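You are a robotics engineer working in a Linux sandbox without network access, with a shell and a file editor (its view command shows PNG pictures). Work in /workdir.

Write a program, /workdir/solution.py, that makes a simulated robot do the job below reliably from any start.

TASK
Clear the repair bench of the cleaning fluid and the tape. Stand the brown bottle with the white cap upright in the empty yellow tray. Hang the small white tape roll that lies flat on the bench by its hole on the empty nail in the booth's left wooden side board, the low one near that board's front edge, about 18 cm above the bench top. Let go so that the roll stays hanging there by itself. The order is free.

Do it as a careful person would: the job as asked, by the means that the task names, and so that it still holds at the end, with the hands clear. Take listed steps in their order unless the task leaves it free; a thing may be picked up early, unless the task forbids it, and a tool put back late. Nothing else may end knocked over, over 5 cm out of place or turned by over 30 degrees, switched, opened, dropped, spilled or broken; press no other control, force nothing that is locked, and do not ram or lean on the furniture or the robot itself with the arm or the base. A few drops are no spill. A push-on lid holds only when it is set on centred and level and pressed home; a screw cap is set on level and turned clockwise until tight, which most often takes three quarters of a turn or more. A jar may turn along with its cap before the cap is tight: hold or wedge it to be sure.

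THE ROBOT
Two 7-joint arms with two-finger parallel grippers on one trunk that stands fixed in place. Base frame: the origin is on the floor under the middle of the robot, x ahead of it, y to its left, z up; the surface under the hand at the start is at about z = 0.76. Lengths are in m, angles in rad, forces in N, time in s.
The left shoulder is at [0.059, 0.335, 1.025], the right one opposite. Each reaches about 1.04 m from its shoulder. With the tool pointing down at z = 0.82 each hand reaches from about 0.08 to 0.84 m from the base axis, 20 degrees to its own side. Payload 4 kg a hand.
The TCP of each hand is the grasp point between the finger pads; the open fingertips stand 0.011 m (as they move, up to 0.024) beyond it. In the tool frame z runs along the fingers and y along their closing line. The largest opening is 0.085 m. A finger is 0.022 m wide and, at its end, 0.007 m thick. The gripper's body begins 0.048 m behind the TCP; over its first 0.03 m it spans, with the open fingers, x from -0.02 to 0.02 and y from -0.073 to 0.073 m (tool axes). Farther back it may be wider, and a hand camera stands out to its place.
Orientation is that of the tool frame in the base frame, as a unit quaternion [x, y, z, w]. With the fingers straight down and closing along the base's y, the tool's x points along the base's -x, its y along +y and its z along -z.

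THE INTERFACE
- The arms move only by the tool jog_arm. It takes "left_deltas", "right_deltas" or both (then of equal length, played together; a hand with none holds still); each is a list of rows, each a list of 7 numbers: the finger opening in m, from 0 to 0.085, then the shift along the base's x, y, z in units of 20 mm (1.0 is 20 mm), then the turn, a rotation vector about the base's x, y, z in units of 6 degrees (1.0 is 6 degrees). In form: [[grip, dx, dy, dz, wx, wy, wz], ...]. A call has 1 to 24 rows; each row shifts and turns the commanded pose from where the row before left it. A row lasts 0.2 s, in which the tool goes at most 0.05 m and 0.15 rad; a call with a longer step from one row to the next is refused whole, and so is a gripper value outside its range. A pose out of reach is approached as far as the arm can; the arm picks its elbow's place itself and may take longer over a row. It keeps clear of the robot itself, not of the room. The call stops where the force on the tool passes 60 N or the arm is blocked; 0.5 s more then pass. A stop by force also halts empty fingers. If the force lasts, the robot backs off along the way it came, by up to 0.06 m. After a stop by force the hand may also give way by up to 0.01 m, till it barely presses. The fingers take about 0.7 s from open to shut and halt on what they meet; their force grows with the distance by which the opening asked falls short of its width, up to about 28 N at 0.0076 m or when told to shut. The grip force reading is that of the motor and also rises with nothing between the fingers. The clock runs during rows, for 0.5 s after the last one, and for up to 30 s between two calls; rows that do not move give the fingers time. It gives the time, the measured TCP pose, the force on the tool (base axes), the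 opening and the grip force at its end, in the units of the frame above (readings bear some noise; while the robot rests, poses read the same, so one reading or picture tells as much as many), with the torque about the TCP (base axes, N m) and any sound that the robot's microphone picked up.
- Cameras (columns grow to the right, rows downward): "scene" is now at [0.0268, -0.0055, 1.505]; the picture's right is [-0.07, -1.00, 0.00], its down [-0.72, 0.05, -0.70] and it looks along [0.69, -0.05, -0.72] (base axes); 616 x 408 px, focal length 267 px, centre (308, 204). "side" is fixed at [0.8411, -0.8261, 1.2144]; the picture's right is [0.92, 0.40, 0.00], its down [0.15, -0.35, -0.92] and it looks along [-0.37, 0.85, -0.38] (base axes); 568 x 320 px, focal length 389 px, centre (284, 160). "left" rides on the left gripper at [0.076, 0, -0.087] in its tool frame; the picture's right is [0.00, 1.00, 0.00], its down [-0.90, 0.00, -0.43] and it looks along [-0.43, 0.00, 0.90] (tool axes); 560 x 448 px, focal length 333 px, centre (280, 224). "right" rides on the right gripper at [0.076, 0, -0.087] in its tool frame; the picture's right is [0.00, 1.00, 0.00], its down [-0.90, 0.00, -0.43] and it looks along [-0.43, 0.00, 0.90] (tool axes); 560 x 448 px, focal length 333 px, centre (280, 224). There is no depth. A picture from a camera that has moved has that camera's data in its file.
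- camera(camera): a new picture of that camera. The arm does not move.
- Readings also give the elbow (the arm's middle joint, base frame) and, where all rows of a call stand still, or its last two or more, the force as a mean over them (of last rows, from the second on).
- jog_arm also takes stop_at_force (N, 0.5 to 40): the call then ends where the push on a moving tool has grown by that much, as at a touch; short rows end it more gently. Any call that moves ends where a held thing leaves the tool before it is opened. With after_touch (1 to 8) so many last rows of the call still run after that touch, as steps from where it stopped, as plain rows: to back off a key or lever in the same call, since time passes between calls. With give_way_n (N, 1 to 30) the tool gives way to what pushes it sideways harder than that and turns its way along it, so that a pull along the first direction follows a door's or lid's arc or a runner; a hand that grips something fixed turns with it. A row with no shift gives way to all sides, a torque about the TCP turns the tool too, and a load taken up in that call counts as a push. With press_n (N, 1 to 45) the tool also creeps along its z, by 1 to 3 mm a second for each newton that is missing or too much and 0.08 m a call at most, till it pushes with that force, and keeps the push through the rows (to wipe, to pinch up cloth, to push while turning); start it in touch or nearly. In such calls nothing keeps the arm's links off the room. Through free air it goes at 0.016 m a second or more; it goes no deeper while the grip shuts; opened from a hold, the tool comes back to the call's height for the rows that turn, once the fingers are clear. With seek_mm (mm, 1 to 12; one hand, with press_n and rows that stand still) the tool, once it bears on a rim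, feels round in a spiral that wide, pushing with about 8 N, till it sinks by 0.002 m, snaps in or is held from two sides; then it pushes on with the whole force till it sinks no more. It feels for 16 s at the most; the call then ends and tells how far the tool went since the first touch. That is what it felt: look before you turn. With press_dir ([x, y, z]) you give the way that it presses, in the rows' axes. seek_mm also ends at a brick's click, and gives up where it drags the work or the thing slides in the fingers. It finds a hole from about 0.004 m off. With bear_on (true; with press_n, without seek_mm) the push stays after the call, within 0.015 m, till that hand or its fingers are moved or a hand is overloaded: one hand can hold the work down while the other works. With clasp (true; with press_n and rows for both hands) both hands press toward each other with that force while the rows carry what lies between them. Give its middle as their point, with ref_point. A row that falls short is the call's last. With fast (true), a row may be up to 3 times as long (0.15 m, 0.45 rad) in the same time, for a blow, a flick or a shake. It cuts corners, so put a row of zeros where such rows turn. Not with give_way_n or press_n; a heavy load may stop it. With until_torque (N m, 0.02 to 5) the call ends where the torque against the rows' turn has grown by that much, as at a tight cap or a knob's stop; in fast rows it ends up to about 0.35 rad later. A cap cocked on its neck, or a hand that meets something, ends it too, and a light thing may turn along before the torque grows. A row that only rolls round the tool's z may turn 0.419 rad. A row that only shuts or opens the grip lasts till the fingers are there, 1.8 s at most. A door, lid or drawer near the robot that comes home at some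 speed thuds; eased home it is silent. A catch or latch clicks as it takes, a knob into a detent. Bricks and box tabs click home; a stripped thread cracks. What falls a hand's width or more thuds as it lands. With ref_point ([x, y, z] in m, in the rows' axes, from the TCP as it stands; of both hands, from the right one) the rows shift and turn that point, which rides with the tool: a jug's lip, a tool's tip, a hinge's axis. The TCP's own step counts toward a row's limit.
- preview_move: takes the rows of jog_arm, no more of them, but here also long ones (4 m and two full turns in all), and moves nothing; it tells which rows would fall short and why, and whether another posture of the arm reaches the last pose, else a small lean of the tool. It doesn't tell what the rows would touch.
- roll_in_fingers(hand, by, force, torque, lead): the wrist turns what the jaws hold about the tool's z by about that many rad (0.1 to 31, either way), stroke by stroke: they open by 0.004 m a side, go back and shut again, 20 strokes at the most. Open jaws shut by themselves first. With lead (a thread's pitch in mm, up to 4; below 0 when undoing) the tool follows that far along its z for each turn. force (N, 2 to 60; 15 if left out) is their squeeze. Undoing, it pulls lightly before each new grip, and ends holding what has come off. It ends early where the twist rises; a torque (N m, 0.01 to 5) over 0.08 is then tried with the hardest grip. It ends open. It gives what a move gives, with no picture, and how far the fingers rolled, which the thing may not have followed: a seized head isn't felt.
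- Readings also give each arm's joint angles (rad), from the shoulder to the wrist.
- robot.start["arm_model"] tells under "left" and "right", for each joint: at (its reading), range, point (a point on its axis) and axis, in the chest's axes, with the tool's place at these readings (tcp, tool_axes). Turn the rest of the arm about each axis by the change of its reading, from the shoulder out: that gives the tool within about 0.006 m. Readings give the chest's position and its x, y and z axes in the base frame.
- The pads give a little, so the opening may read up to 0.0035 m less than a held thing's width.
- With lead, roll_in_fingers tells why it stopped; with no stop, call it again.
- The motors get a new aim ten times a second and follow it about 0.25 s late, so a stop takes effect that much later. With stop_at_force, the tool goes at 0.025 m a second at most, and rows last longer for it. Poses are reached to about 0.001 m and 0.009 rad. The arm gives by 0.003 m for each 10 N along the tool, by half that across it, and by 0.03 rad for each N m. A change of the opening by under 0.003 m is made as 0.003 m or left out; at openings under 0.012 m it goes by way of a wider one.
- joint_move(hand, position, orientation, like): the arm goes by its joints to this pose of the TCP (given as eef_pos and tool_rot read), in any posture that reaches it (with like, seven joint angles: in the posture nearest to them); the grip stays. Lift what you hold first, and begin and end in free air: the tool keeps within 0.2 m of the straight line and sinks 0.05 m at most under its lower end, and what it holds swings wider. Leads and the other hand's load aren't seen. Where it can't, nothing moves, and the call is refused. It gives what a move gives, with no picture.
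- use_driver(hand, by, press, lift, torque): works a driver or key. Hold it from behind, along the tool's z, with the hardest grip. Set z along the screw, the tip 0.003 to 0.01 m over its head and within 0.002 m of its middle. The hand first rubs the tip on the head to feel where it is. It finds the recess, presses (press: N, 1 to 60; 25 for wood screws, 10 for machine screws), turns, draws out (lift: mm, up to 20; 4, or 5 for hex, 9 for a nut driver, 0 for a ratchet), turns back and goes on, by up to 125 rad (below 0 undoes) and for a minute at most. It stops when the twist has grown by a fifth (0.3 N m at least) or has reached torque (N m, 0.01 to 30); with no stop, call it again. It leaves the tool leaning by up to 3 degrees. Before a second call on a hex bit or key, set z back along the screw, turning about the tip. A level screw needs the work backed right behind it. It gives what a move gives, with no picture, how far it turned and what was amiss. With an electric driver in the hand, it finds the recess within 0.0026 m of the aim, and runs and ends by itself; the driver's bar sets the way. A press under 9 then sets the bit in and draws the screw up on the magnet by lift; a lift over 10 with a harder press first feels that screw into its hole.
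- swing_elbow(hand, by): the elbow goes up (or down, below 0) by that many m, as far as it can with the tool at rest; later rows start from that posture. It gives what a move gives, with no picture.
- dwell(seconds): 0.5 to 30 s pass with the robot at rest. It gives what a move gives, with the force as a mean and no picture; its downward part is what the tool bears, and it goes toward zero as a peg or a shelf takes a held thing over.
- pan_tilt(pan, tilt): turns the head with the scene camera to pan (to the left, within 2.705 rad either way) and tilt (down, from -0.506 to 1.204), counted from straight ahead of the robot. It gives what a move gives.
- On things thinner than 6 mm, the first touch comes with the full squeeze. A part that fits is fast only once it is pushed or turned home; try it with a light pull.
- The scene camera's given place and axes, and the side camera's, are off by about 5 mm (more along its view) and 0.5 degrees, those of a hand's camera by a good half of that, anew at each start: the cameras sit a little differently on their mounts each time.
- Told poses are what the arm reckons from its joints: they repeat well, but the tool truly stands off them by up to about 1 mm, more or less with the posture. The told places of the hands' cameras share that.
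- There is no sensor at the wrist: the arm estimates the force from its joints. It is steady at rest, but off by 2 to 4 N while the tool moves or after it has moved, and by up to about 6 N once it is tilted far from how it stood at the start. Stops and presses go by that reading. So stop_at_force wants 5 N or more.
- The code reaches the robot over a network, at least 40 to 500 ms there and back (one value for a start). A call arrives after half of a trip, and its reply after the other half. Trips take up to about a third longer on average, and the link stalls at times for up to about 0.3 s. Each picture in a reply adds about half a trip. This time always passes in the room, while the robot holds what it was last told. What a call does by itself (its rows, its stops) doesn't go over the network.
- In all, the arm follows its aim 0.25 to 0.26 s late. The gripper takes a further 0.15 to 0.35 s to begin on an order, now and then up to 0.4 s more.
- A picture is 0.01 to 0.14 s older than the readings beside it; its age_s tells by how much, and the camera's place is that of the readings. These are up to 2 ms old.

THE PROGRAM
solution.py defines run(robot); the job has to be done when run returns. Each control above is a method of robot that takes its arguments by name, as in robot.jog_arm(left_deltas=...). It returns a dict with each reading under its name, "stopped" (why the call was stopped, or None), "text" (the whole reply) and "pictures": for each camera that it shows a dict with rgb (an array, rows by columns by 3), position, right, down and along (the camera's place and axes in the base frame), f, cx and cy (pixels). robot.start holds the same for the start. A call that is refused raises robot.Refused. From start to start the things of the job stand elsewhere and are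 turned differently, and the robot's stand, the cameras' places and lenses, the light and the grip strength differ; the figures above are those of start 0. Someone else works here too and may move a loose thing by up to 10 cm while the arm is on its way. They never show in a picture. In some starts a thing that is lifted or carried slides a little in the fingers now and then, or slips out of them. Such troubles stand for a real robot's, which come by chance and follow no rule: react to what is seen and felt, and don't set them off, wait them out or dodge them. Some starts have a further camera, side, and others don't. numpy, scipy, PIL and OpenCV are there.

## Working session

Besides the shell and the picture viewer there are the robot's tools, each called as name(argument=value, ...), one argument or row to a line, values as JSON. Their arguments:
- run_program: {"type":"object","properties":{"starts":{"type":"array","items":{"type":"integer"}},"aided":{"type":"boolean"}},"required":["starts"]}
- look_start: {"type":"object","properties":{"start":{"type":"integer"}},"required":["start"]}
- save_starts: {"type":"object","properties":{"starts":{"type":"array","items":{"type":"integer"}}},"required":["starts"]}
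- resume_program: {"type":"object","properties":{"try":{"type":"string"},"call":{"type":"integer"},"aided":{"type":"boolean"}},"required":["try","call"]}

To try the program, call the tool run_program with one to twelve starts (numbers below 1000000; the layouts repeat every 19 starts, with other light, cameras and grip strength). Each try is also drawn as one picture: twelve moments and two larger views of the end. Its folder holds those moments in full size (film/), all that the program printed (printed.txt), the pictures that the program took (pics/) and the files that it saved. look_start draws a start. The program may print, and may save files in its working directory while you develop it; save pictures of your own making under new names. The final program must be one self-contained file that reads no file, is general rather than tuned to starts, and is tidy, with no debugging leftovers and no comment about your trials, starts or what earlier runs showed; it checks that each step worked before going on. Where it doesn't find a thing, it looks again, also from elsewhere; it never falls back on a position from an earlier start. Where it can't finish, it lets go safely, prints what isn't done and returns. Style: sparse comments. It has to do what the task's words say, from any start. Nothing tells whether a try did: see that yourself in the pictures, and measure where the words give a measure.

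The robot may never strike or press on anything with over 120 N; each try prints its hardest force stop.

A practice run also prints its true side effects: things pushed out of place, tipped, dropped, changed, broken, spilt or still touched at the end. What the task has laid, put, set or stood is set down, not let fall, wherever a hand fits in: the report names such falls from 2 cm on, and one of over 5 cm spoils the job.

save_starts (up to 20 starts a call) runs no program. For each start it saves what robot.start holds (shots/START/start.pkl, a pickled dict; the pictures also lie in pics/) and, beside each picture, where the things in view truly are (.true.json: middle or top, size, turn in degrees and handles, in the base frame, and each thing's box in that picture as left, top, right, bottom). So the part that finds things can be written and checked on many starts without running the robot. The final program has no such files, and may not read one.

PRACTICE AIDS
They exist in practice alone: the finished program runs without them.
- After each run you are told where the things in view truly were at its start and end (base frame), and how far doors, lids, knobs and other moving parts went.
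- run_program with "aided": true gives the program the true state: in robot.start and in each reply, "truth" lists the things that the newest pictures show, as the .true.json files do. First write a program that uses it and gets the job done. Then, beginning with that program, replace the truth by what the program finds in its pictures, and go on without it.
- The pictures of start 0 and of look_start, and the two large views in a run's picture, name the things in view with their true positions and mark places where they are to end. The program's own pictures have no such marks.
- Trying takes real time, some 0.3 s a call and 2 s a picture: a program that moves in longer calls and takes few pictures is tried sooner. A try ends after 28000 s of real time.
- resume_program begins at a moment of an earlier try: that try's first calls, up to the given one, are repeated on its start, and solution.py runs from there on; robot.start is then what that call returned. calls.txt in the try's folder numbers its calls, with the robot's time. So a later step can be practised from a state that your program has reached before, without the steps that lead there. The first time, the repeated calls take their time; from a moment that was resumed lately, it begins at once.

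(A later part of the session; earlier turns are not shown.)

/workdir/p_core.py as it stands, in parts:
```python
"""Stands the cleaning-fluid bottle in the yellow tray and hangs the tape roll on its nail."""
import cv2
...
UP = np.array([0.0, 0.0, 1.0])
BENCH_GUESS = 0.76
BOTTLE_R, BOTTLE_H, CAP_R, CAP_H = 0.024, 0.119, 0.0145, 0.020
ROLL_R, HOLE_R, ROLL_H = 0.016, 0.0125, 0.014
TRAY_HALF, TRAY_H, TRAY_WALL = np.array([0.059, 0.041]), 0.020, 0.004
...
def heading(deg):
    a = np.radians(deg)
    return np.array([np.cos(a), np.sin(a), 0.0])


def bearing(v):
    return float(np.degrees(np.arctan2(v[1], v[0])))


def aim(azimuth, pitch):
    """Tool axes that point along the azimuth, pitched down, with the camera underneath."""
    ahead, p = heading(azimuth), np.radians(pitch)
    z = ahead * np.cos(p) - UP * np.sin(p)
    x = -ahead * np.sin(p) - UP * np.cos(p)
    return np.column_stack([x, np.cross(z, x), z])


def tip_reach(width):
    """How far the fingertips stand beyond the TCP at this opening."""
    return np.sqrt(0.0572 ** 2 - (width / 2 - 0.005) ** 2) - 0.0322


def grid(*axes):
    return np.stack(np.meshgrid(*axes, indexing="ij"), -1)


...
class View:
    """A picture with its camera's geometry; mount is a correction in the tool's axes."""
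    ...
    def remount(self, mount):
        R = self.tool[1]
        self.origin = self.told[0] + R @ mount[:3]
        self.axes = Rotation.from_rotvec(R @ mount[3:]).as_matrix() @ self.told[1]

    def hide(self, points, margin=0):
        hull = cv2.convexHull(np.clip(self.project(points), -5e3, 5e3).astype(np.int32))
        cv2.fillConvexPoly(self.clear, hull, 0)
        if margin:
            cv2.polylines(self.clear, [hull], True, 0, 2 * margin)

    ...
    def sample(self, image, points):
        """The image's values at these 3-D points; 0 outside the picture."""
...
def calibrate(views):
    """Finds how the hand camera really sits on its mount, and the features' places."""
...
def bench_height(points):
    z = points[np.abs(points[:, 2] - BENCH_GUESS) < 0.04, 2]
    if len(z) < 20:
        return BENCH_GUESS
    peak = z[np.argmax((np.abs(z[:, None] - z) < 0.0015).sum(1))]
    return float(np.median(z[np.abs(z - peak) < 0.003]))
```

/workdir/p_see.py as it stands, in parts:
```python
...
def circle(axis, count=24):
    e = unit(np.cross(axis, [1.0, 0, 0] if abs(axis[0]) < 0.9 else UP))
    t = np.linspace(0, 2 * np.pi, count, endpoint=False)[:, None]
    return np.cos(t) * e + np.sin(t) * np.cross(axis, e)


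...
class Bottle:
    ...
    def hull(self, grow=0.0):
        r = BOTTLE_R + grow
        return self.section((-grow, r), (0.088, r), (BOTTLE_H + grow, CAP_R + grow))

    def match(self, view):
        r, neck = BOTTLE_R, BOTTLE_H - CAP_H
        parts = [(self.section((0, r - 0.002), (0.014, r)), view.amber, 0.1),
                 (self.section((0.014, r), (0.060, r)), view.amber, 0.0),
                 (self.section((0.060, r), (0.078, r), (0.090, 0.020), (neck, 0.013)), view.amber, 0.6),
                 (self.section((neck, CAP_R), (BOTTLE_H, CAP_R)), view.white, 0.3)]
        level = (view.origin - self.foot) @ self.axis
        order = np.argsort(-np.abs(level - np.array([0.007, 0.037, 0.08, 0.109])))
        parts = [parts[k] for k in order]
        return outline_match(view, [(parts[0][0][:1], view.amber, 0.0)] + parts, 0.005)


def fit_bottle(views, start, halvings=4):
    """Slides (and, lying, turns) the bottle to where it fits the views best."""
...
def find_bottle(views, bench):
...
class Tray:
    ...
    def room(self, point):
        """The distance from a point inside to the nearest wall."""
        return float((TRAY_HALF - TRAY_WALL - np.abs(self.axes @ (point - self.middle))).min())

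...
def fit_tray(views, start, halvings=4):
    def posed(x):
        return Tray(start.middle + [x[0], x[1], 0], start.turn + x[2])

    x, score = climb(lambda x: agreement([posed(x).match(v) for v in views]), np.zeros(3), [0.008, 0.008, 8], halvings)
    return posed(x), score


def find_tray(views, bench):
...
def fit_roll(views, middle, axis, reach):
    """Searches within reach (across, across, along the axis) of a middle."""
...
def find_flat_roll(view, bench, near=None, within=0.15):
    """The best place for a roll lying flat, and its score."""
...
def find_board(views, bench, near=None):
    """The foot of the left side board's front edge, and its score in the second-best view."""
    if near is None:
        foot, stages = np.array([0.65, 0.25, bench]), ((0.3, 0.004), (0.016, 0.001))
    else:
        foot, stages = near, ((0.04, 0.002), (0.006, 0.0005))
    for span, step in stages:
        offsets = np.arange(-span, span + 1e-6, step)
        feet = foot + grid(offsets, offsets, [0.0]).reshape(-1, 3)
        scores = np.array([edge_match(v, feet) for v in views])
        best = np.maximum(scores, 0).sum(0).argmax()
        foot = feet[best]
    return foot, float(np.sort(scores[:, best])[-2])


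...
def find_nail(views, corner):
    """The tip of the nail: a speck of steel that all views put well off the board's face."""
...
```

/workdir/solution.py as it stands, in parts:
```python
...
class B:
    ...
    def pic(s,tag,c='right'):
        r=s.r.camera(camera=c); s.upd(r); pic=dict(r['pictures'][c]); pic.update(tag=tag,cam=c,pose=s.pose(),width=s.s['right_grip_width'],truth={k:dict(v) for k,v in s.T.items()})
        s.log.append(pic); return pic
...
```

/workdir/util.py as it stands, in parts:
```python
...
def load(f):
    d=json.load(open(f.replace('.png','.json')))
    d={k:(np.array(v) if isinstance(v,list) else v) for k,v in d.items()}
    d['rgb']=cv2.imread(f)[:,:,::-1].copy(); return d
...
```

```bash
cd /workdir; python3 - <<'EOF'
s=open('p_see.py').read()
s=s.replace("""        r, neck = BOTTLE_R, BOTTLE_H - CAP_H
""","""        r, neck = BOTTLE_R - 0.0012, BOTTLE_H - CAP_H
""").replace("(0.090, 0.020), (neck, 0.013))","(0.090, 0.019), (neck, 0.013))")
open('p_see.py','w').write(s)
EOF
cat > p_act.py <<'EOF'


class Trouble(Exception):
    """A step did not work."""


class Hand:
    """The right arm. Its azimuth is counted on past 360 degrees, which follows the wrist's winding."""

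    WRIST, NEAREST, FARTHEST = 0.3095, 0.27, 0.722

    def __init__(self, robot):
        self.robot, self.state = robot, dict(robot.start)
        self.shoulder = np.add(self.state["chest position"], self.state["arm_model"]["right"]["point"][1])
        self.azimuth = 220 + np.degrees(self.state["right_joint angles"][6])
        self.opening, self.held_width, self.mount = 0.085, None, np.zeros(6)
        self.read(robot.start)

    def read(self, reply):
        self.state.update(reply)
        self.p = np.array(self.state["right_eef_pos"])
        self.R = Rotation.from_quat(self.state["right_tool_rot"]).as_matrix()
        self.width = self.state["right_grip_width"]
        self.azimuth += (bearing(self.R[:, 1]) - 90 - self.azimuth + 180) % 360 - 180
        self.pitch = np.degrees(np.arctan2(-self.R[2, 2], self.R[:, 2] @ heading(self.azimuth)))

    def reaches(self, p, R):
        return self.NEAREST < np.linalg.norm(p - self.WRIST * R[:, 2] - self.shoulder) < self.FARTHEST

    def holds(self):
        return self.held_width is not None and abs(self.width - self.held_width) < 0.004

    def jog(self, rows, **options):
        self.read(self.robot.jog_arm(right_deltas=[[self.opening, *map(float, r)] for r in rows], **options))
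        stopped = self.state.get("stopped") or ""
        if self.held_width is not None and ("left the tool" in stopped or not self.holds()):
            self.held_width = None
            raise Trouble("it slipped out of the fingers")
        return stopped

    def grip(self, opening):
        self.opening, self.held_width = float(opening), None
        self.jog([np.zeros(6)])

    def grasp(self, width):
        self.grip(width - 0.011)
        if abs(self.width - width) > 0.005:
            raise Trouble("the fingers did not close on it")
        self.held_width = self.width

    def glide(self, p, azimuth, pitch, step, **options):
        """A straight move; returns why it was stopped, if it was."""
        start, end = np.array([*self.p, self.azimuth, self.pitch]), np.array([*p, azimuth, pitch])
        count = int(np.ceil(max(np.linalg.norm((end - start)[:3]) / step,
                                np.linalg.norm((end - start)[3:]) / min(7.5, 300 * step), 1)))
        rows, before = [], self.R
        for pose in np.linspace(start, end, count + 1)[1:]:
            R = aim(*pose[3:])
            turn = Rotation.from_matrix(R @ before.T).as_rotvec(degrees=True)
            rows.append(np.append((end - start)[:3] / count / 0.02, turn / 6))
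            before = R
        for k in range(0, count, 22):
            stopped = self.jog(rows[k:k + 22], **options)
            if stopped:
                return stopped
        return ""

    def move(self, p, azimuth=None, pitch=None, step=0.035):
        azimuth = self.azimuth if azimuth is None else azimuth
        pitch = self.pitch if pitch is None else pitch
        for slack in (0.003, 0.008):
            stopped = self.glide(p, azimuth, pitch, step)
            if stopped:
                raise Trouble(stopped)
            if np.linalg.norm(self.p - p) < slack:
                return
        raise Trouble("the arm fell short of its aim")

    def feel(self, p, force=6, step=0.002):
        """Creeps toward p; tells whether it touched something on the way."""
        return bool(self.glide(p, self.azimuth, self.pitch, step, stop_at_force=force))

    def feel_on(self, p, least, step=0.002):
        """Like feel, but a stop more than least short of p is tried again, in case it was noise."""
        for _ in range(2):
            touched = self.feel(p, step=step)
            if not touched or np.linalg.norm(self.p - p) < least:
                return touched
        raise Trouble("something is in the way")

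    def look(self):
        reply = self.robot.camera(camera="right")
        self.read(reply)
        view = View(reply["pictures"]["right"], (self.p, self.R), self.width)
        view.remount(self.mount)
        return view

    @staticmethod
    def spheres(p, R, width):
        """Middles and radii of spheres that cover the hand and wrist."""
        half = [(0, width / 2 + 0.002, tip_reach(width) - 0.008, 0.011), (0, width / 2 + 0.012, -0.025, 0.018),
                (0, 0.05, -0.06, 0.025), (0.07, 0.025, -0.175, 0.033)]
        middle = [(0.082, 0, -0.1, 0.021), (-0.04, 0, -0.1, 0.022), (0, 0, -0.09, 0.04)]
        middle += [(0, 0, z, 0.048) for z in (-0.14, -0.2, -0.26, -0.31)]
        balls = np.vstack([half, np.multiply(half, [1, -1, 1, 1]), middle])
        return p + balls[:, :3] @ R.T, balls[:, 3]


class Job:
    # TCP, azimuth and pitch of the poses from which the bench is looked over
    SURVEY = [((0.48, -0.10, 1.05), 360, 75), ((0.52, -0.12, 1.05), 285, 90), ((0.60, -0.15, 1.05), 190, 85),
              ((0.52, -0.15, 1.05), 90, 80), ((0.56, -0.12, 1.05), 55, 55), ((0.66, -0.10, 1.00), 85, 45),
              ((0.68, -0.14, 0.97), 45, 60)]
    FURTHER = [((0.38, 0.06, 1.05), 90, 95), ((0.45, -0.45, 1.08), 90, 95), ((0.60, -0.35, 1.08), 190, 90)]
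    HUB = np.array([0.5, -0.14, 1.06])
    CARRY, HANG_PITCH, TRIES = 0.055, 20, 5

    def __init__(self, robot):
        self.robot, self.hand = robot, Hand(robot)
        self.bench, self.views = BENCH_GUESS, []
        self.corner = self.bottle = self.tray = self.roll = self.nail = None
        self.roll_home = self.taken_from = None

    # Getting about

    def lane(self):
        """The y up to which the hand stays clear of all that hangs at the side board."""
        return (0.15 if self.corner is None else self.corner[1]) - 0.17

    def travel(self, p, azimuth, pitch):
        """Goes to a pose over the top of the things on the bench and round the booth's corner."""
        hand, p, height = self.hand, np.array(p, float), self.bench + 0.21
        if hand.p[1] > self.lane() and hand.pitch < 80:
            hand.move(hand.p - hand.R[:, 2] * min(0.1, (hand.p[1] - self.lane()) * 2))
        if hand.p[2] < height - 0.01:
            hand.move([*hand.p[:2], height], step=0.025)
        if hand.p[1] > self.lane() + 0.01:
            hand.move([hand.p[0], self.lane(), hand.p[2]])
        if abs(azimuth - hand.azimuth) > 80 and min(pitch, hand.pitch) < 75:
            hand.move(self.HUB, pitch=90)
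            hand.move(self.HUB, azimuth)
        way = np.array([p[0], min(p[1], self.lane()), max(p[2], height)])
        if not hand.reaches(way, aim(azimuth, pitch)):
            way[:2] += (self.HUB - way)[:2] * 0.15
        for q in (way, np.array([*p[:2], way[2]]), p):
            if q is way or np.linalg.norm(q - hand.p) > 0.004:
                hand.move(q, azimuth, pitch)

    def crowding(self, p, R, width, things):
        """A cost for how near the hand comes to the side board, its leads and the given things."""
        middles, radii = Hand.spheres(p, R, width)

        def box_gap(beyond):
            return (np.linalg.norm(np.maximum(beyond, 0), axis=1) + np.minimum(beyond.max(1), 0) - radii).min()

        gaps = []
        if self.corner is not None:
            beyond = (self.corner - middles)[:, :2]
            gaps += [box_gap(beyond) - 0.01, box_gap(beyond - [0, 0.085]) / 4]
        if "tray" in things and self.tray is not None:
            flat = np.abs((middles - self.tray.middle) @ self.tray.axes.T) - TRAY_HALF
            gaps.append(box_gap(np.column_stack([flat, middles[:, 2] - self.bench - TRAY_H])) - 0.004)
        if "bottle" in things and self.bottle is not None:
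            offset = middles - self.bottle.foot
            along = offset @ self.bottle.axis
            across = np.linalg.norm(offset - along[:, None] * self.bottle.axis, axis=1)
            gaps.append(box_gap(np.column_stack([across - BOTTLE_R, along - BOTTLE_H, -along])) - 0.025)
        return -4000 * np.minimum(gaps, 0).sum()

    def plan(self, tcp, options, width, things):
        """The cheapest (azimuth, pitch, cost) option that is in reach; tcp(R) gives the hand's place."""
        usable = []
        for azimuth, pitch, cost in options:
            R = aim(azimuth, pitch)
            poses = [tcp(R) + d for d in (0, -0.08 * R[:, 2], self.CARRY * UP)]
            if all(self.hand.reaches(p, R) for p in poses):
                usable.append((cost + max(self.crowding(p, R, width, things) for p in poses), azimuth, pitch))
        if not usable:
            raise Trouble("it is out of reach")
        return min(usable)[1:]

    # Looking

    def park_left(self):
        shift = np.array([0.30, 0.42, 1.12]) - self.hand.state["left_eef_pos"]
        count = int(np.linalg.norm(shift) / 0.04) + 1
        self.hand.read(self.robot.jog_arm(left_deltas=[[0.085, *map(float, shift / count / 0.02), 0, 0, 0]] * count))

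    def recalibrate(self):
        self.hand.mount, points = calibrate(self.views)
        self.bench = bench_height(points)

    def survey(self):
        self.views = []
        for pose in self.SURVEY:
            self.hand.move(np.array(pose[0]), *pose[1:])
            self.views.append(self.hand.look())
        self.recalibrate()
        corner, score = find_board(self.views, self.bench)
        self.corner = corner if score > 0.3 else None
        self.bottle, self.tray = self.bottle_in(self.views), self.tray_in(self.views)
        self.roll = self.roll_home = self.roll_in(self.views)

    def bottle_in(self, views):
        bottle, score = find_bottle(views, self.bench)
        return bottle if score > 0.5 else None

    def tray_in(self, views):
        tray, score = find_tray(views, self.bench)
        return tray if score > 0.6 else None

    def roll_in(self, views):
        roll, score = max((find_flat_roll(v, self.bench) for v in views), key=lambda f: f[1])
        return roll if score > 0.72 else None

    def search(self, find, name):
        """Looks from here, then from one lookout after another."""
        self.hand.grip(0.085)
        views = [self.hand.look()]
        for pose in self.SURVEY[::-1] + self.FURTHER:
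            self.travel(*pose)
            views.append(self.hand.look())
            found = find(views[-3:])
            if found is not None:
                return found
        raise Trouble(f"the {name} is not to be seen")

    # The bottle

    def pick_bottle(self):
        hand, bottle = self.hand, self.bottle
        if bottle.upright:
            grip, lift = 0.066, self.CARRY
            options = [(a, p, 0.3 * abs(a - 45) + 1.5 * (50 - p)) for a in range(25, 120, 5) for p in range(35, 51, 5)]
        else:
            grip, lift = 0.060, self.CARRY + 0.04
            azimuth = (bearing(bottle.axis) - 25) % 360 + 25
            options = [(azimuth, p, 125 - p) for p in (125, 120, 115)]

        def tcp(R):
            return self.bottle.foot + grip * self.bottle.axis - 0.006 * R[:, 2]

        azimuth, pitch = self.plan(tcp, options, 0.076, ["tray"])
        R = aim(azimuth, pitch)
        hand.grip(0.076)
        self.travel(tcp(R) - 0.15 * R[:, 2], azimuth, pitch)
        for stand_off in (0.15, 0.10, 0.07, 0.045, 0.02, 0.0):
            hand.move(tcp(R) - stand_off * R[:, 2], azimuth, pitch, step=0.012)
            view = hand.look()
            seen, score = fit_bottle([view], self.bottle)
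            moved = np.linalg.norm(seen.foot - self.bottle.foot)
            if score < 0.4 or moved > (0.008 if stand_off < 0.1 else 0.03):
                hand.move(tcp(R) - 0.15 * R[:, 2], step=0.02)
                self.bottle = self.bottle_in([hand.look()])
                return None
            if stand_off > 0.04:
                self.bottle = seen
        self.taken_from = hand.p, azimuth, pitch
        hand.grasp(2 * BOTTLE_R)
        foot = hand.R.T @ (self.bottle.foot - hand.p) * [1, 0, 1]
        upright, self.bottle = self.bottle.upright, None
        hand.move(hand.p + lift * UP, azimuth, pitch, step=0.01)
        if not upright:
            self.stand_bottle_up(pitch - 90)
        elif hand.p[1] > self.lane():
            hand.move(hand.p - 0.08 * heading(azimuth), azimuth, pitch, step=0.015)
        return foot, pitch if upright else pitch - 90

    def stand_bottle_up(self, pitch):
        hand = self.hand
        spot = np.array([*self.HUB[:2], hand.p[2] + 0.02])
        hand.move(spot, pitch=90, step=0.015)
        hand.move(spot, 90, step=0.02)
        hand.move(spot, 90, pitch, step=0.015)

    def watch_tray(self, foot):
        """Finds the tray anew past the bottle in the hand; tells whether it is in sight."""
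        view = self.hand.look()
        view.hide(Bottle(self.hand.p + self.hand.R @ foot).hull(0.003))
        tray, score = fit_tray([view], self.tray)
        if score < 0.65:
            tray = self.tray_in([view])
        self.tray = tray or self.tray
        return tray is not None

    def regain_tray(self, foot, pitch):
        hand, start = self.hand, (self.hand.p, self.hand.azimuth)
        for back, turn in ((0.06, 0), (0.13, 0), (0.1, 35), (0.13, 70), (0.1, -20)):
            azimuth = max(start[1] + turn, 25)
            p = start[0] - back * heading(azimuth)
            if hand.reaches(p, aim(azimuth, pitch)):
                hand.move(p, azimuth, pitch, step=0.015)
                if self.watch_tray(foot):
                    return
        self.tray = None
        raise Trouble("the tray is out of sight")

    def set_bottle_in_tray(self, foot, pitch):
        hand = self.hand
        for _ in range(self.TRIES):
            goal = self.tray.middle
            options = [(a, pitch, abs(a - 45)) for a in range(25, 135, 5)]
            azimuth, _ = self.plan(lambda R: goal - R @ foot, options, 0.076, [])
            R = aim(azimuth, pitch)
            for height in (self.CARRY, TRAY_H + 0.008, 0.012):
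                hand.move(goal + height * UP - R @ foot, azimuth, pitch, step=0.015 if height > 0.04 else 0.008)
                seen = self.watch_tray(foot)
                if not seen or np.linalg.norm(self.tray.middle - goal) > 0.006:
                    break
                if height > TRAY_H:
                    goal = self.tray.middle
            else:
                if not hand.feel_on(goal - 0.006 * UP - R @ foot, 0.017, step=0.0012):
                    hand.feel(hand.p - 0.006 * UP, step=0.0012)
                spot = hand.p + hand.R @ foot
                if self.watch_tray(foot) and self.tray.room(spot) > BOTTLE_R:
                    self.bottle = Bottle([*spot[:2], self.bench + 0.003])
                    return self.let_go(0.076, 0.1)
            hand.move([*hand.p[:2], self.bench + self.CARRY - (R @ foot)[2]], step=0.01)
            if not self.watch_tray(foot):
                self.regain_tray(foot, pitch)
        raise Trouble("the bottle could not be brought over the tray")

    def let_go(self, opening, back):
        self.hand.grip(opening)
        self.hand.move(self.hand.p - back * self.hand.R[:, 2], step=0.012)

    def bottle_stands_in_tray(self):
        """Judges from two new pictures, taken from either side."""
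        if self.bottle is None or self.tray is None:
            return False
        views, target = [], self.bottle.foot + 0.04 * UP
        for turn in (0, 40):
            def tcp(R):
                return target - 0.16 * R[:, 2] + 0.05 * UP

            options = [(a, p, abs(a - 45 - turn) + abs(p - 65)) for a in range(35, 130, 10) for p in (55, 65, 75)]
            azimuth, pitch = self.plan(tcp, options, 0.076, ["bottle"])
            self.travel(tcp(aim(azimuth, pitch)), azimuth, pitch)
            views.append(self.hand.look())
        bottle, score = fit_bottle(views, self.bottle)
        self.bottle = bottle if score > 0.55 else self.bottle_in(views)
        if self.bottle is None:
            return False
        for view in views:
            view.hide(self.bottle.hull(0.003))
        tray, score = fit_tray(views, self.tray)
        self.tray = tray if score > 0.65 else self.tray_in(views)
        return self.tray is not None and self.bottle.upright and self.tray.room(self.bottle.foot) > BOTTLE_R - 0.004

    def tidy_bottle(self):
        self.tray = self.tray or self.search(self.tray_in, "tray")
        for _ in range(self.TRIES):
            self.bottle = self.bottle or self.search(self.bottle_in, "bottle")
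            hold = self.pick_bottle()
            if hold:
                self.set_bottle_in_tray(*hold)
                if not self.bottle_stands_in_tray():
                    raise Trouble("the bottle does not stand in the tray")
                return
        raise Trouble("the bottle could not be got between the fingers")

    # The tape roll

    def look_from(self, place, azimuth, pitch):
        """A picture with the camera at this place, the hand turned as far as its reach asks."""
        for azimuth in range(azimuth, 40, -5):
            R = aim(azimuth, pitch)
            p = place - R @ [0.076, 0, -0.087]
            if self.hand.reaches(p, R):
                break
        if self.hand.p[2] < self.bench + 0.17 or np.linalg.norm(p - self.hand.p) > 0.15 or self.hand.pitch > 60:
            self.travel(p, azimuth, pitch)
        else:
            self.hand.move(p, azimuth, pitch, step=0.025)
        return self.hand.look()

    def board_in(self, views):
        corner, score = find_board(views, self.bench)
        return corner if len(views) > 2 and score > 0.3 else None

    def locate_nail(self, shift):
        if self.corner is None:
            self.corner = self.search(self.board_in, "side board")
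        self.hand.grip(0.07)
        stands = [((-0.01, -0.235, 0.19), 70, 25), ((0.06, -0.235, 0.26), 85, 45), ((0.13, -0.235, 0.19), 80, 25)]
        views = [self.look_from(self.corner + offset + shift, a, p) for offset, a, p in stands]
        self.views = self.views[:len(self.SURVEY)] + views
        self.recalibrate()
        self.corner[2] = self.bench
        behind_edge = [v for v in self.views[-len(views) - 2:] if v.origin[0] > self.corner[0] + 0.01]
        corner, score = find_board(behind_edge, self.bench, self.corner)
        if score < 0.3:
            self.corner = None
            raise Trouble("the side board's edge is not where it seemed")
        self.corner = corner
        nail, score = find_nail(views, corner)
        if score < 0.07:
            raise Trouble("no nail is to be seen")
        stands = [((0.015, -0.165, 0.0), 90, 25), ((-0.045, -0.16, 0.0), 75, 25), ((-0.005, -0.16, 0.06), 85, 45)]
        closer = [self.look_from(nail + offset, a, p) for offset, a, p in stands]
        self.nail, score = find_nail(closer + views[-1:], corner)
        if score < 0.1 or np.linalg.norm(self.nail - nail) > 0.008:
            self.nail = None
            raise Trouble("the nail is not confirmed from nearer")

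    def roll_grip(self, middle, R):
        """The TCP that puts the fingertips beside the flat roll, just clear of the bench."""
        tips = middle + UP * (0.002 - ROLL_H / 2 + 0.011 * abs(R[2, 0]))
        return tips - tip_reach(2 * ROLL_R) * R[:, 2]

    def plan_roll_grip(self, view=None):
        if view is not None:
            view.hide(np.vstack([self.roll + (ROLL_R + 0.001) * circle(UP) + h * UP for h in (-0.007, 0.007)]))
        options = []
        for azimuth in range(30, 390, 10):
            cost = 0.15 * abs(azimuth - 90)
            if view is not None:
                span = np.concatenate([np.linspace(-0.033, -0.018, 6), np.linspace(0.018, 0.033, 6)])
                under = grid(np.linspace(-0.014, 0.014, 9), span) @ [heading(azimuth), heading(azimuth + 90)]
                busy = np.maximum(view.white, view.yellow) * view.clear
                cost += 200 * view.sample(busy, self.roll - 0.004 * UP + under).mean()
            options += [(azimuth, 90 + self.HANG_PITCH, cost)]
            options += [(azimuth, pitch, cost + 100) for pitch in (90, 70, 55, 42)]
        return self.plan(lambda R: self.roll_grip(self.roll, R), options, 0.05, ["tray", "bottle"])

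    def pick_roll(self):
        """Returns the roll's middle in the tool's axes, or None if it is no longer where it was."""
        hand = self.hand
        azimuth, pitch = self.plan_roll_grip()
        R = aim(azimuth, pitch)
        way = UP if pitch > 80 else -R[:, 2]
        hand.grip(0.06)
        self.travel(self.roll_grip(self.roll, R) + 0.15 * way, azimuth, pitch)
        view = hand.look()
        before, self.roll = self.roll, self.roll_in([view])
        if self.roll is None or np.linalg.norm(self.roll - before) > 0.02:
            return None
        azimuth, pitch = self.plan_roll_grip(view)
        R = aim(azimuth, pitch)
        way = UP if pitch > 80 else -R[:, 2]
        if abs(azimuth - hand.azimuth) + abs(pitch - hand.pitch) > 5:
            self.travel(self.roll_grip(self.roll, R) + 0.15 * way, azimuth, pitch)
        hand.grip(0.048)
        for stand_off in (0.08, 0.045, 0.02, 0.0):
            p = self.roll_grip(self.roll, R) + stand_off * way
            if stand_off:
                hand.move(p, azimuth, pitch, step=0.015)
            elif hand.feel(p, force=8, step=0.003):
                hand.move(hand.p + 0.002 * UP, step=0.003)
            seen, score = fit_roll([hand.look()], self.roll, UP, (0.007, 0.007, 0.004 if stand_off < 0.05 else 0))
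            if score < 0.7 or np.linalg.norm((seen - self.roll)[:2]) > 0.005:
                hand.move(hand.p + (0.15 - stand_off) * way, step=0.02)
                self.roll = self.roll_in([hand.look()])
                return None
            self.roll = seen
        if (hand.p - self.roll_grip(self.roll, R))[2] > 0.004:
            raise Trouble("the fingers do not get down beside the roll")
        self.taken_from = hand.p, azimuth, pitch
        hand.grasp(2 * ROLL_R)
        hold = hand.R.T @ (self.roll - hand.p) * [1, 0, 1]
        self.roll = None
        hand.move(hand.p + 0.05 * way, azimuth, pitch, step=0.012)
        if pitch != 90 + self.HANG_PITCH:
            self.bring_roll_out(pitch)
            return None
        return hold

    def bring_roll_out(self, pitch):
        """Lays a roll that could only be taken askew on the open bench."""
        middle = np.array([*(self.HUB if self.roll_home is None else self.roll_home)[:2], self.bench + ROLL_H / 2])
        options = [(a, pitch, abs(a - 90)) for a in range(30, 180, 10)]
        azimuth, _ = self.plan(lambda R: self.roll_grip(middle, R), options, 0.05, ["tray", "bottle"])
        self.taken_from = self.roll_grip(middle, aim(azimuth, pitch)), azimuth, pitch
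        self.put_back()
        self.roll = middle

    def roll_in_hand(self, hold):
        hand, tilt = self.hand, np.radians(self.HANG_PITCH)
        axis = hand.R @ [-np.sin(tilt), 0, np.cos(tilt)]
        middle, score = fit_roll([hand.look()], hand.p + hand.R @ hold, axis, (0.007, 0.007, 0.004))
        return hand.R.T @ (middle - hand.p) if score > 0.3 else hold

    def hang_roll(self, hold):
        hand, inward, nail = self.hand, heading(90), self.nail
        options = [(a, self.HANG_PITCH, 90 - a) for a in range(90, 65, -5)]
        reachable = [a for a, p, _ in options if hand.reaches(nail + 0.015 * inward - aim(a, p) @ hold, aim(a, p))]
        azimuth = reachable[0] if reachable else options[-1][0]
        R = aim(azimuth, self.HANG_PITCH)
        before = nail - (ROLL_H / 2 + 0.01) * inward
        self.travel(before - R @ hold - 0.13 * R[:, 2], azimuth, self.HANG_PITCH)
        for stand_off in (0.03, 0.0):
            hand.move(before - R @ hold - stand_off * R[:, 2], azimuth, self.HANG_PITCH, step=0.015)
            hold = self.roll_in_hand(hold)
        hand.move(before - R @ hold, azimuth, self.HANG_PITCH, step=0.008)
        # In till the roll bears on the wood, then down till the nail bears the roll
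        if hand.feel_on(nail + 0.02 * inward - R @ hold, 0.014):
            hand.move(hand.p - 0.001 * inward, step=0.002)
        if not hand.feel_on(np.array([*hand.p[:2], (nail - R @ hold)[2] - HOLE_R - 0.007]), 0.013, step=0.0015):
            raise Trouble("the nail is not felt in the roll's hole")
        self.let_go(0.044, 0.07)

    def roll_hangs(self):
        """Judges from two new pictures, taken from either side."""
        if self.nail is None:
            return False
        stands = [((0.0, -0.18, 0.0), 90, 25), ((-0.06, -0.17, 0.01), 70, 25)]
        views = [self.look_from(self.nail + offset, a, p) for offset, a, p in stands]
        middle, score = fit_roll(views, self.nail + [0, 0.011, -HOLE_R], heading(90), (0.008, 0.008, 0.01))
        return score > 0.4 and middle[1] > self.nail[1] + 0.002

    def tidy_roll(self, attempt):
        if self.nail is None:
            self.locate_nail(np.array([0.015 * (attempt % 3), 0.01 * (attempt % 2), 0.01 * attempt]))
        for _ in range(self.TRIES):
            if self.roll is None:
                self.roll = self.search(self.roll_in, "tape roll")
            hold = self.pick_roll()
            if hold is not None:
                self.hang_roll(hold)
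                if not self.roll_hangs():
                    raise Trouble("the roll does not hang on the nail")
                return
        raise Trouble("the roll could not be got between the fingers")

    # Recovering

    def put_back(self):
        hand, (p, azimuth, pitch) = self.hand, self.taken_from
        opening = hand.width + 0.02
        self.travel(p + self.CARRY * UP, azimuth, pitch)
        hand.move(p + 0.012 * UP, step=0.012)
        hand.feel(p - 0.003 * UP)
        self.let_go(opening, 0.1)

    def recover(self):
        """Leaves the hand empty and clear, and notes what it sees from there."""
        hand = self.hand
        if hand.holds():
            if hand.p[1] > self.lane() and hand.pitch < 30:
                self.nail = None
                hand.move(hand.p + 0.008 * UP, step=0.004)
                hand.move(hand.p - 0.04 * heading(90), step=0.008)
            self.put_back()
        else:
            self.let_go(min(0.076, max(hand.width + 0.035, 0.045)), 0.08 if hand.p[2] < self.bench + 0.2 else 0.0)
        view = hand.look()
        self.bottle = self.bottle or self.bottle_in([view])
        self.roll = self.roll_in([view]) if self.roll is None else self.roll

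    def persist(self, step):
        """Tries a step till it works; tells whether it did."""
        for attempt in range(self.TRIES):
            try:
                step(attempt)
                return True
            except (Trouble, self.robot.Refused) as trouble:
                print(f"Trying again: {trouble}")
            for _ in range(2):
                try:
                    self.recover()
                    break
                except (Trouble, self.robot.Refused) as trouble:
                    print(f"While recovering: {trouble}")
        return False

    def do(self):
        self.park_left()
        self.persist(lambda _: self.survey())
        bottle_done = self.persist(lambda _: self.tidy_bottle())
        roll_done = self.persist(self.tidy_roll)
        if bottle_done:
            bottle_done = self.persist(lambda _: self.bottle_stands_in_tray() or self.tidy_bottle())
        self.persist(lambda _: self.travel(self.HUB, 90, 80))
        print("The bottle stands in the tray." if bottle_done else "Not done: the bottle is not in the tray.")
        print("The tape roll hangs on the nail." if roll_done else "Not done: the tape roll is not on the nail.")


def run(robot):
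    Job(robot).do()
EOF
cat > p_dev.py <<'EOF'


# ---- development wrapper ----
import pickle, builtins, traceback, time as _time
np.set_printoptions(precision=4, suppress=True, linewidth=200)
_LOG, _T = [], {}
def _tr(*a):
    with open('trace.txt', 'a') as f: builtins.print(*a, file=f)
def print(*a):
    builtins.print(*a); _tr('PRINT', *a)
def _short(x):
    if isinstance(x, Bottle): return f'Bottle({x.foot},{"up" if x.upright else round(bearing(x.axis))})'
    if isinstance(x, Tray): return f'Tray({x.middle},{x.turn:.0f})'
    if isinstance(x, (tuple, list)): return '(' + ','.join(_short(y) for y in x) + ')'
    if isinstance(x, float): return '%.3f' % x
    if isinstance(x, View): return 'V'
    if isinstance(x, np.ndarray) and x.size > 9: return str(x.shape)
    return str(x)
_depth = [0]
def _wrapf(name):
    f = globals()[name]
    def g(*a, **k):
        _depth[0] += 1
        try: r = f(*a, **k)
        finally: _depth[0] -= 1
        if not _depth[0]: _tr('   ', name, _short(r))
        return r
    globals()[name] = g
for _n in 'fit_bottle find_bottle fit_tray find_tray fit_roll find_flat_roll find_board find_nail calibrate bench_height'.split(): _wrapf(_n)
def _wrapm(cls, name):
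    f = getattr(cls, name)
    def g(self, *a, **k):
        _tr('>', name)
        r = f(self, *a, **k)
        if r is not None: _tr('<', name, _short(r))
        return r
    setattr(cls, name, g)
for _n in 'pick_bottle set_bottle_in_tray bottle_stands_in_tray locate_nail pick_roll hang_roll roll_hangs recover put_back search regain_tray plan roll_in_hand'.split(): _wrapm(Job, _n)
_read, _jog, _look = Hand.read, Hand.jog, Hand.look
def _read2(self, r):
    _read(self, r)
    t = r.get('truth')
    for th in (t['things'] if isinstance(t, dict) else t or []):
        n = th['name']; p = np.array(th.get('centre', th.get('top')))
        if n in ('solvent bottle', 'yellow parts tray', 'paper tape roll', 'paper tape roll nail'):
            if n not in _T or np.linalg.norm(_T[n]['p'] - p) > .0015: _tr('        true', n, p, th.get('tilt'), th.get('yaw'))
            _T[n] = dict(th, p=p)
def _jog2(self, rows, **k):
    try: return _jog(self, rows, **k)
    finally:
        s = self.state
        _tr(f'{s["time"]:.0f}', self.p, f'{self.azimuth:.0f}/{self.pitch:.0f} w{self.width} q{np.round(s["right_joint angles"], 1)} F{s["right_contact_force"]}', 'feel' if k else '', (s['stopped'] or '')[:75], ' '.join(l for l in s['text'].split('\n') if 'sound' in l or 'hear' in l or 'short' in l))
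def _look2(self):
    v = _look(self)
    _LOG.append(dict(rgb=v.rgb, position=v.told[0], right=v.told[1][:, 0], down=v.told[1][:, 1], along=v.told[1][:, 2], f=v.f, cx=v.centre[0] + .5, cy=v.centre[1] + .5, pose=v.tool, width=v.width, mount=self.mount, tag=str(len(_LOG)), cam='right', truth={k: dict(x) for k, x in _T.items()}))
    _tr('  look', len(_LOG) - 1)
    return v
Hand.read, Hand.jog, Hand.look = _read2, _jog2, _look2
_run = run
def run(robot):
    try: _run(robot)
    finally: pickle.dump(_LOG, open('log.pkl', 'wb'))
EOF
cat > build.sh <<'EOF'
cat p_core.py p_see.py > lib.py
cat p_core.py p_see.py p_act.py > final.py
cat final.py p_dev.py > solution.py
python3 -c "import solution"
EOF
sh build.sh; python3 -c "
import pickle
print([round(pickle.load(open(f'shots/{i}/start.pkl','rb'))['right_joint angles'][6],1) for i in range(19)])"
```

```text
[2.5, 2.5, 2.6, 2.5, 2.4, 2.6, 2.6, 2.5, 2.5, 2.5, 2.4, 2.5, 2.6, 2.5, 2.6, 2.6, 2.6, 2.4, 2.5]
```

run_program(
  starts=[19,29],
  aided=true,
)

```text
start 19: the program ran to its end; ended at 171 s after 118 calls; force stops 0; side effects: none; picture: runs/005_start19/film.png
truly, at the start (base frame, m): solvent bottle middle [0.867, 0.122, 0.818], turned -90.0 degrees; yellow parts tray top [0.504, -0.308, 0.763], turned 128.0 degrees; paper tape roll middle [0.475, 0.0, 0.767], turned -90.0 degrees; paper tape roll nail top [0.691, 0.235, 0.936], turned 0.0 degrees; charging lead middle [0.633, 0.218, 1.067]; charging lead middle [0.634, 0.236, 1.068]; broken headset band middle [0.68, 0.192, 1.064], turned -90.0 degrees; charging lead plug middle [0.631, 0.218, 0.919], turned 0.0 degrees; charging lead plug middle [0.633, 0.236, 0.922], turned 3.0 degrees; string middle [0.649, 0.248, 0.927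]; earbud cord middle [0.72, 0.168, 1.117]; earbud middle [0.721, 0.167, 1.019], turned 117.0 degrees; parts tray middle [0.504, -0.308, 0.77], turned 128.0 degrees; data cable middle [0.6, -0.107, 0.762]; charging lead middle [0.755, 0.178, 1.001]; sim tray middle [0.663, -0.304, 0.761], turned -169.0 degrees
truly, at the end (base frame, m): solvent bottle middle [0.504, -0.31, 0.822], turned -89.0 degrees; yellow parts tray top [0.504, -0.308, 0.763], turned 128.0 degrees; paper tape roll middle [0.691, 0.235, 0.923], turned 0.0 degrees; paper tape roll nail top [0.691, 0.235, 0.936], turned 0.0 degrees; solvent bottle cap middle [0.504, -0.31, 0.873], turned -89.0 degrees; data cable middle [0.6, -0.107, 0.762]; parts tray middle [0.504, -0.308, 0.77], turned 128.0 degrees; broken headset band middle [0.68, 0.192, 1.064], turned -90.0 degrees; earbud middle [0.718, 0.169, 1.019], turned 124.0 degrees; charging lead middle [0.633, 0.218, 1.067]; earbud cord middle [0.719, 0.169, 1.117]; tweezer leg middle [0.742, -0.101, 0.764], turned to -0.0 degrees (shut 0.0, open 3.0); charging lead middle [0.634, 0.236, 1.068]; tweezers middle [0.747, -0.088, 0.761], turned 68.0 degrees; speaker module middle [0.751, -0.152, 0.763], turned -155.0 degrees; data cable USB plug middle [0.604, -0.381, 0.764], turned -90.0 degrees
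truly, parts that move: soldering station dial turns from 0 (shut) to 140 (open) degrees: 0 at the start, 0 to 0 on the way, 0 at the end; tweezer leg turns from 0 (shut) to 3 (open) degrees: -0 at the start, -0 to -0 on the way, -0 at the end; display flex connector turns from 0 (shut) to 115 (open) degrees: -0 at the start, -0 to -0 on the way, -0 at the end
The bottle stands in the tray.
The tape roll hangs on the nail.

start 29: the program ran to its end; ended at 208 s after 146 calls; force stops 0; side effects: lead plug was dropped, not set down; picture: runs/005_start29/film.png
truly, at the start (base frame, m): solvent bottle middle [0.867, 0.172, 0.818], turned -90.0 degrees; yellow parts tray top [0.529, -0.207, 0.763], turned -64.0 degrees; paper tape roll middle [0.475, 0.05, 0.767], turned -90.0 degrees; paper tape roll nail top [0.691, 0.285, 0.936], turned 0.0 degrees; charging lead middle [0.633, 0.268, 1.067]; charging lead middle [0.634, 0.286, 1.068]; broken headset band middle [0.68, 0.242, 1.064], turned -90.0 degrees; charging lead plug middle [0.631, 0.268, 0.919], turned 0.0 degrees; charging lead plug middle [0.633, 0.286, 0.922], turned 3.0 degrees; string middle [0.649, 0.298, 0.927]; earbud cord middle [0.72, 0.218, 1.117]; earbud middle [0.721, 0.217, 1.019], turned 117.0 degrees; parts tray middle [0.529, -0.207, 0.77], turned -64.0 degrees; charging lead middle [0.755, 0.229, 1.001]; data cable middle [0.6, -0.057, 0.762]; charging lead middle [0.768, 0.248, 1.004]
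truly, at the end (base frame, m): solvent bottle middle [0.528, -0.209, 0.822], turned -88.0 degrees; yellow parts tray top [0.529, -0.207, 0.763], turned -64.0 degrees; paper tape roll middle [0.475, 0.051, 0.767], turned -105.0 degrees; paper tape roll nail top [0.691, 0.285, 0.936], turned 0.0 degrees; solvent bottle cap middle [0.528, -0.209, 0.873], turned -88.0 degrees; parts tray middle [0.529, -0.207, 0.77], turned -64.0 degrees; data cable middle [0.6, -0.057, 0.762]; sim tray middle [0.663, -0.254, 0.761], turned -169.0 degrees; charging lead middle [0.634, 0.286, 1.068]; data cable USB plug middle [0.604, -0.331, 0.764], turned -90.0 degrees; charging lead middle [0.633, 0.268, 1.067]; stencil pouch middle [0.719, -0.24, 0.761], turned -179.0 degrees; speaker module middle [0.751, -0.102, 0.763], turned -155.0 degrees; tweezer leg middle [0.742, -0.051, 0.764], turned to -0.0 degrees (shut 0.0, open 3.0); soldering station middle [0.711, -0.312, 0.783], turned -90.0 degrees; tweezers middle [0.747, -0.038, 0.761], turned 68.0 degrees
truly, parts that move: soldering station dial turns from 0 (shut) to 140 (open) degrees: 0 at the start, 0 to 0 on the way, 0 at the end; tweezer leg turns from 0 (shut) to 3 (open) degrees: -0 at the start, -0 to -0 on the way, -0 at the end; display flex connector turns from 0 (shut) to 115 (open) degrees: -0 at the start, -0 to -0 on the way, -0 at the end
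Trying again: something is in the way
Trying again: no nail is to be seen
Trying again: the side board's edge is not where it seemed
Trying again: the arm fell short of its aim
Trying again: the arm fell short of its aim
The bottle stands in the tray.
Not done: the tape roll is not on the nail.
```

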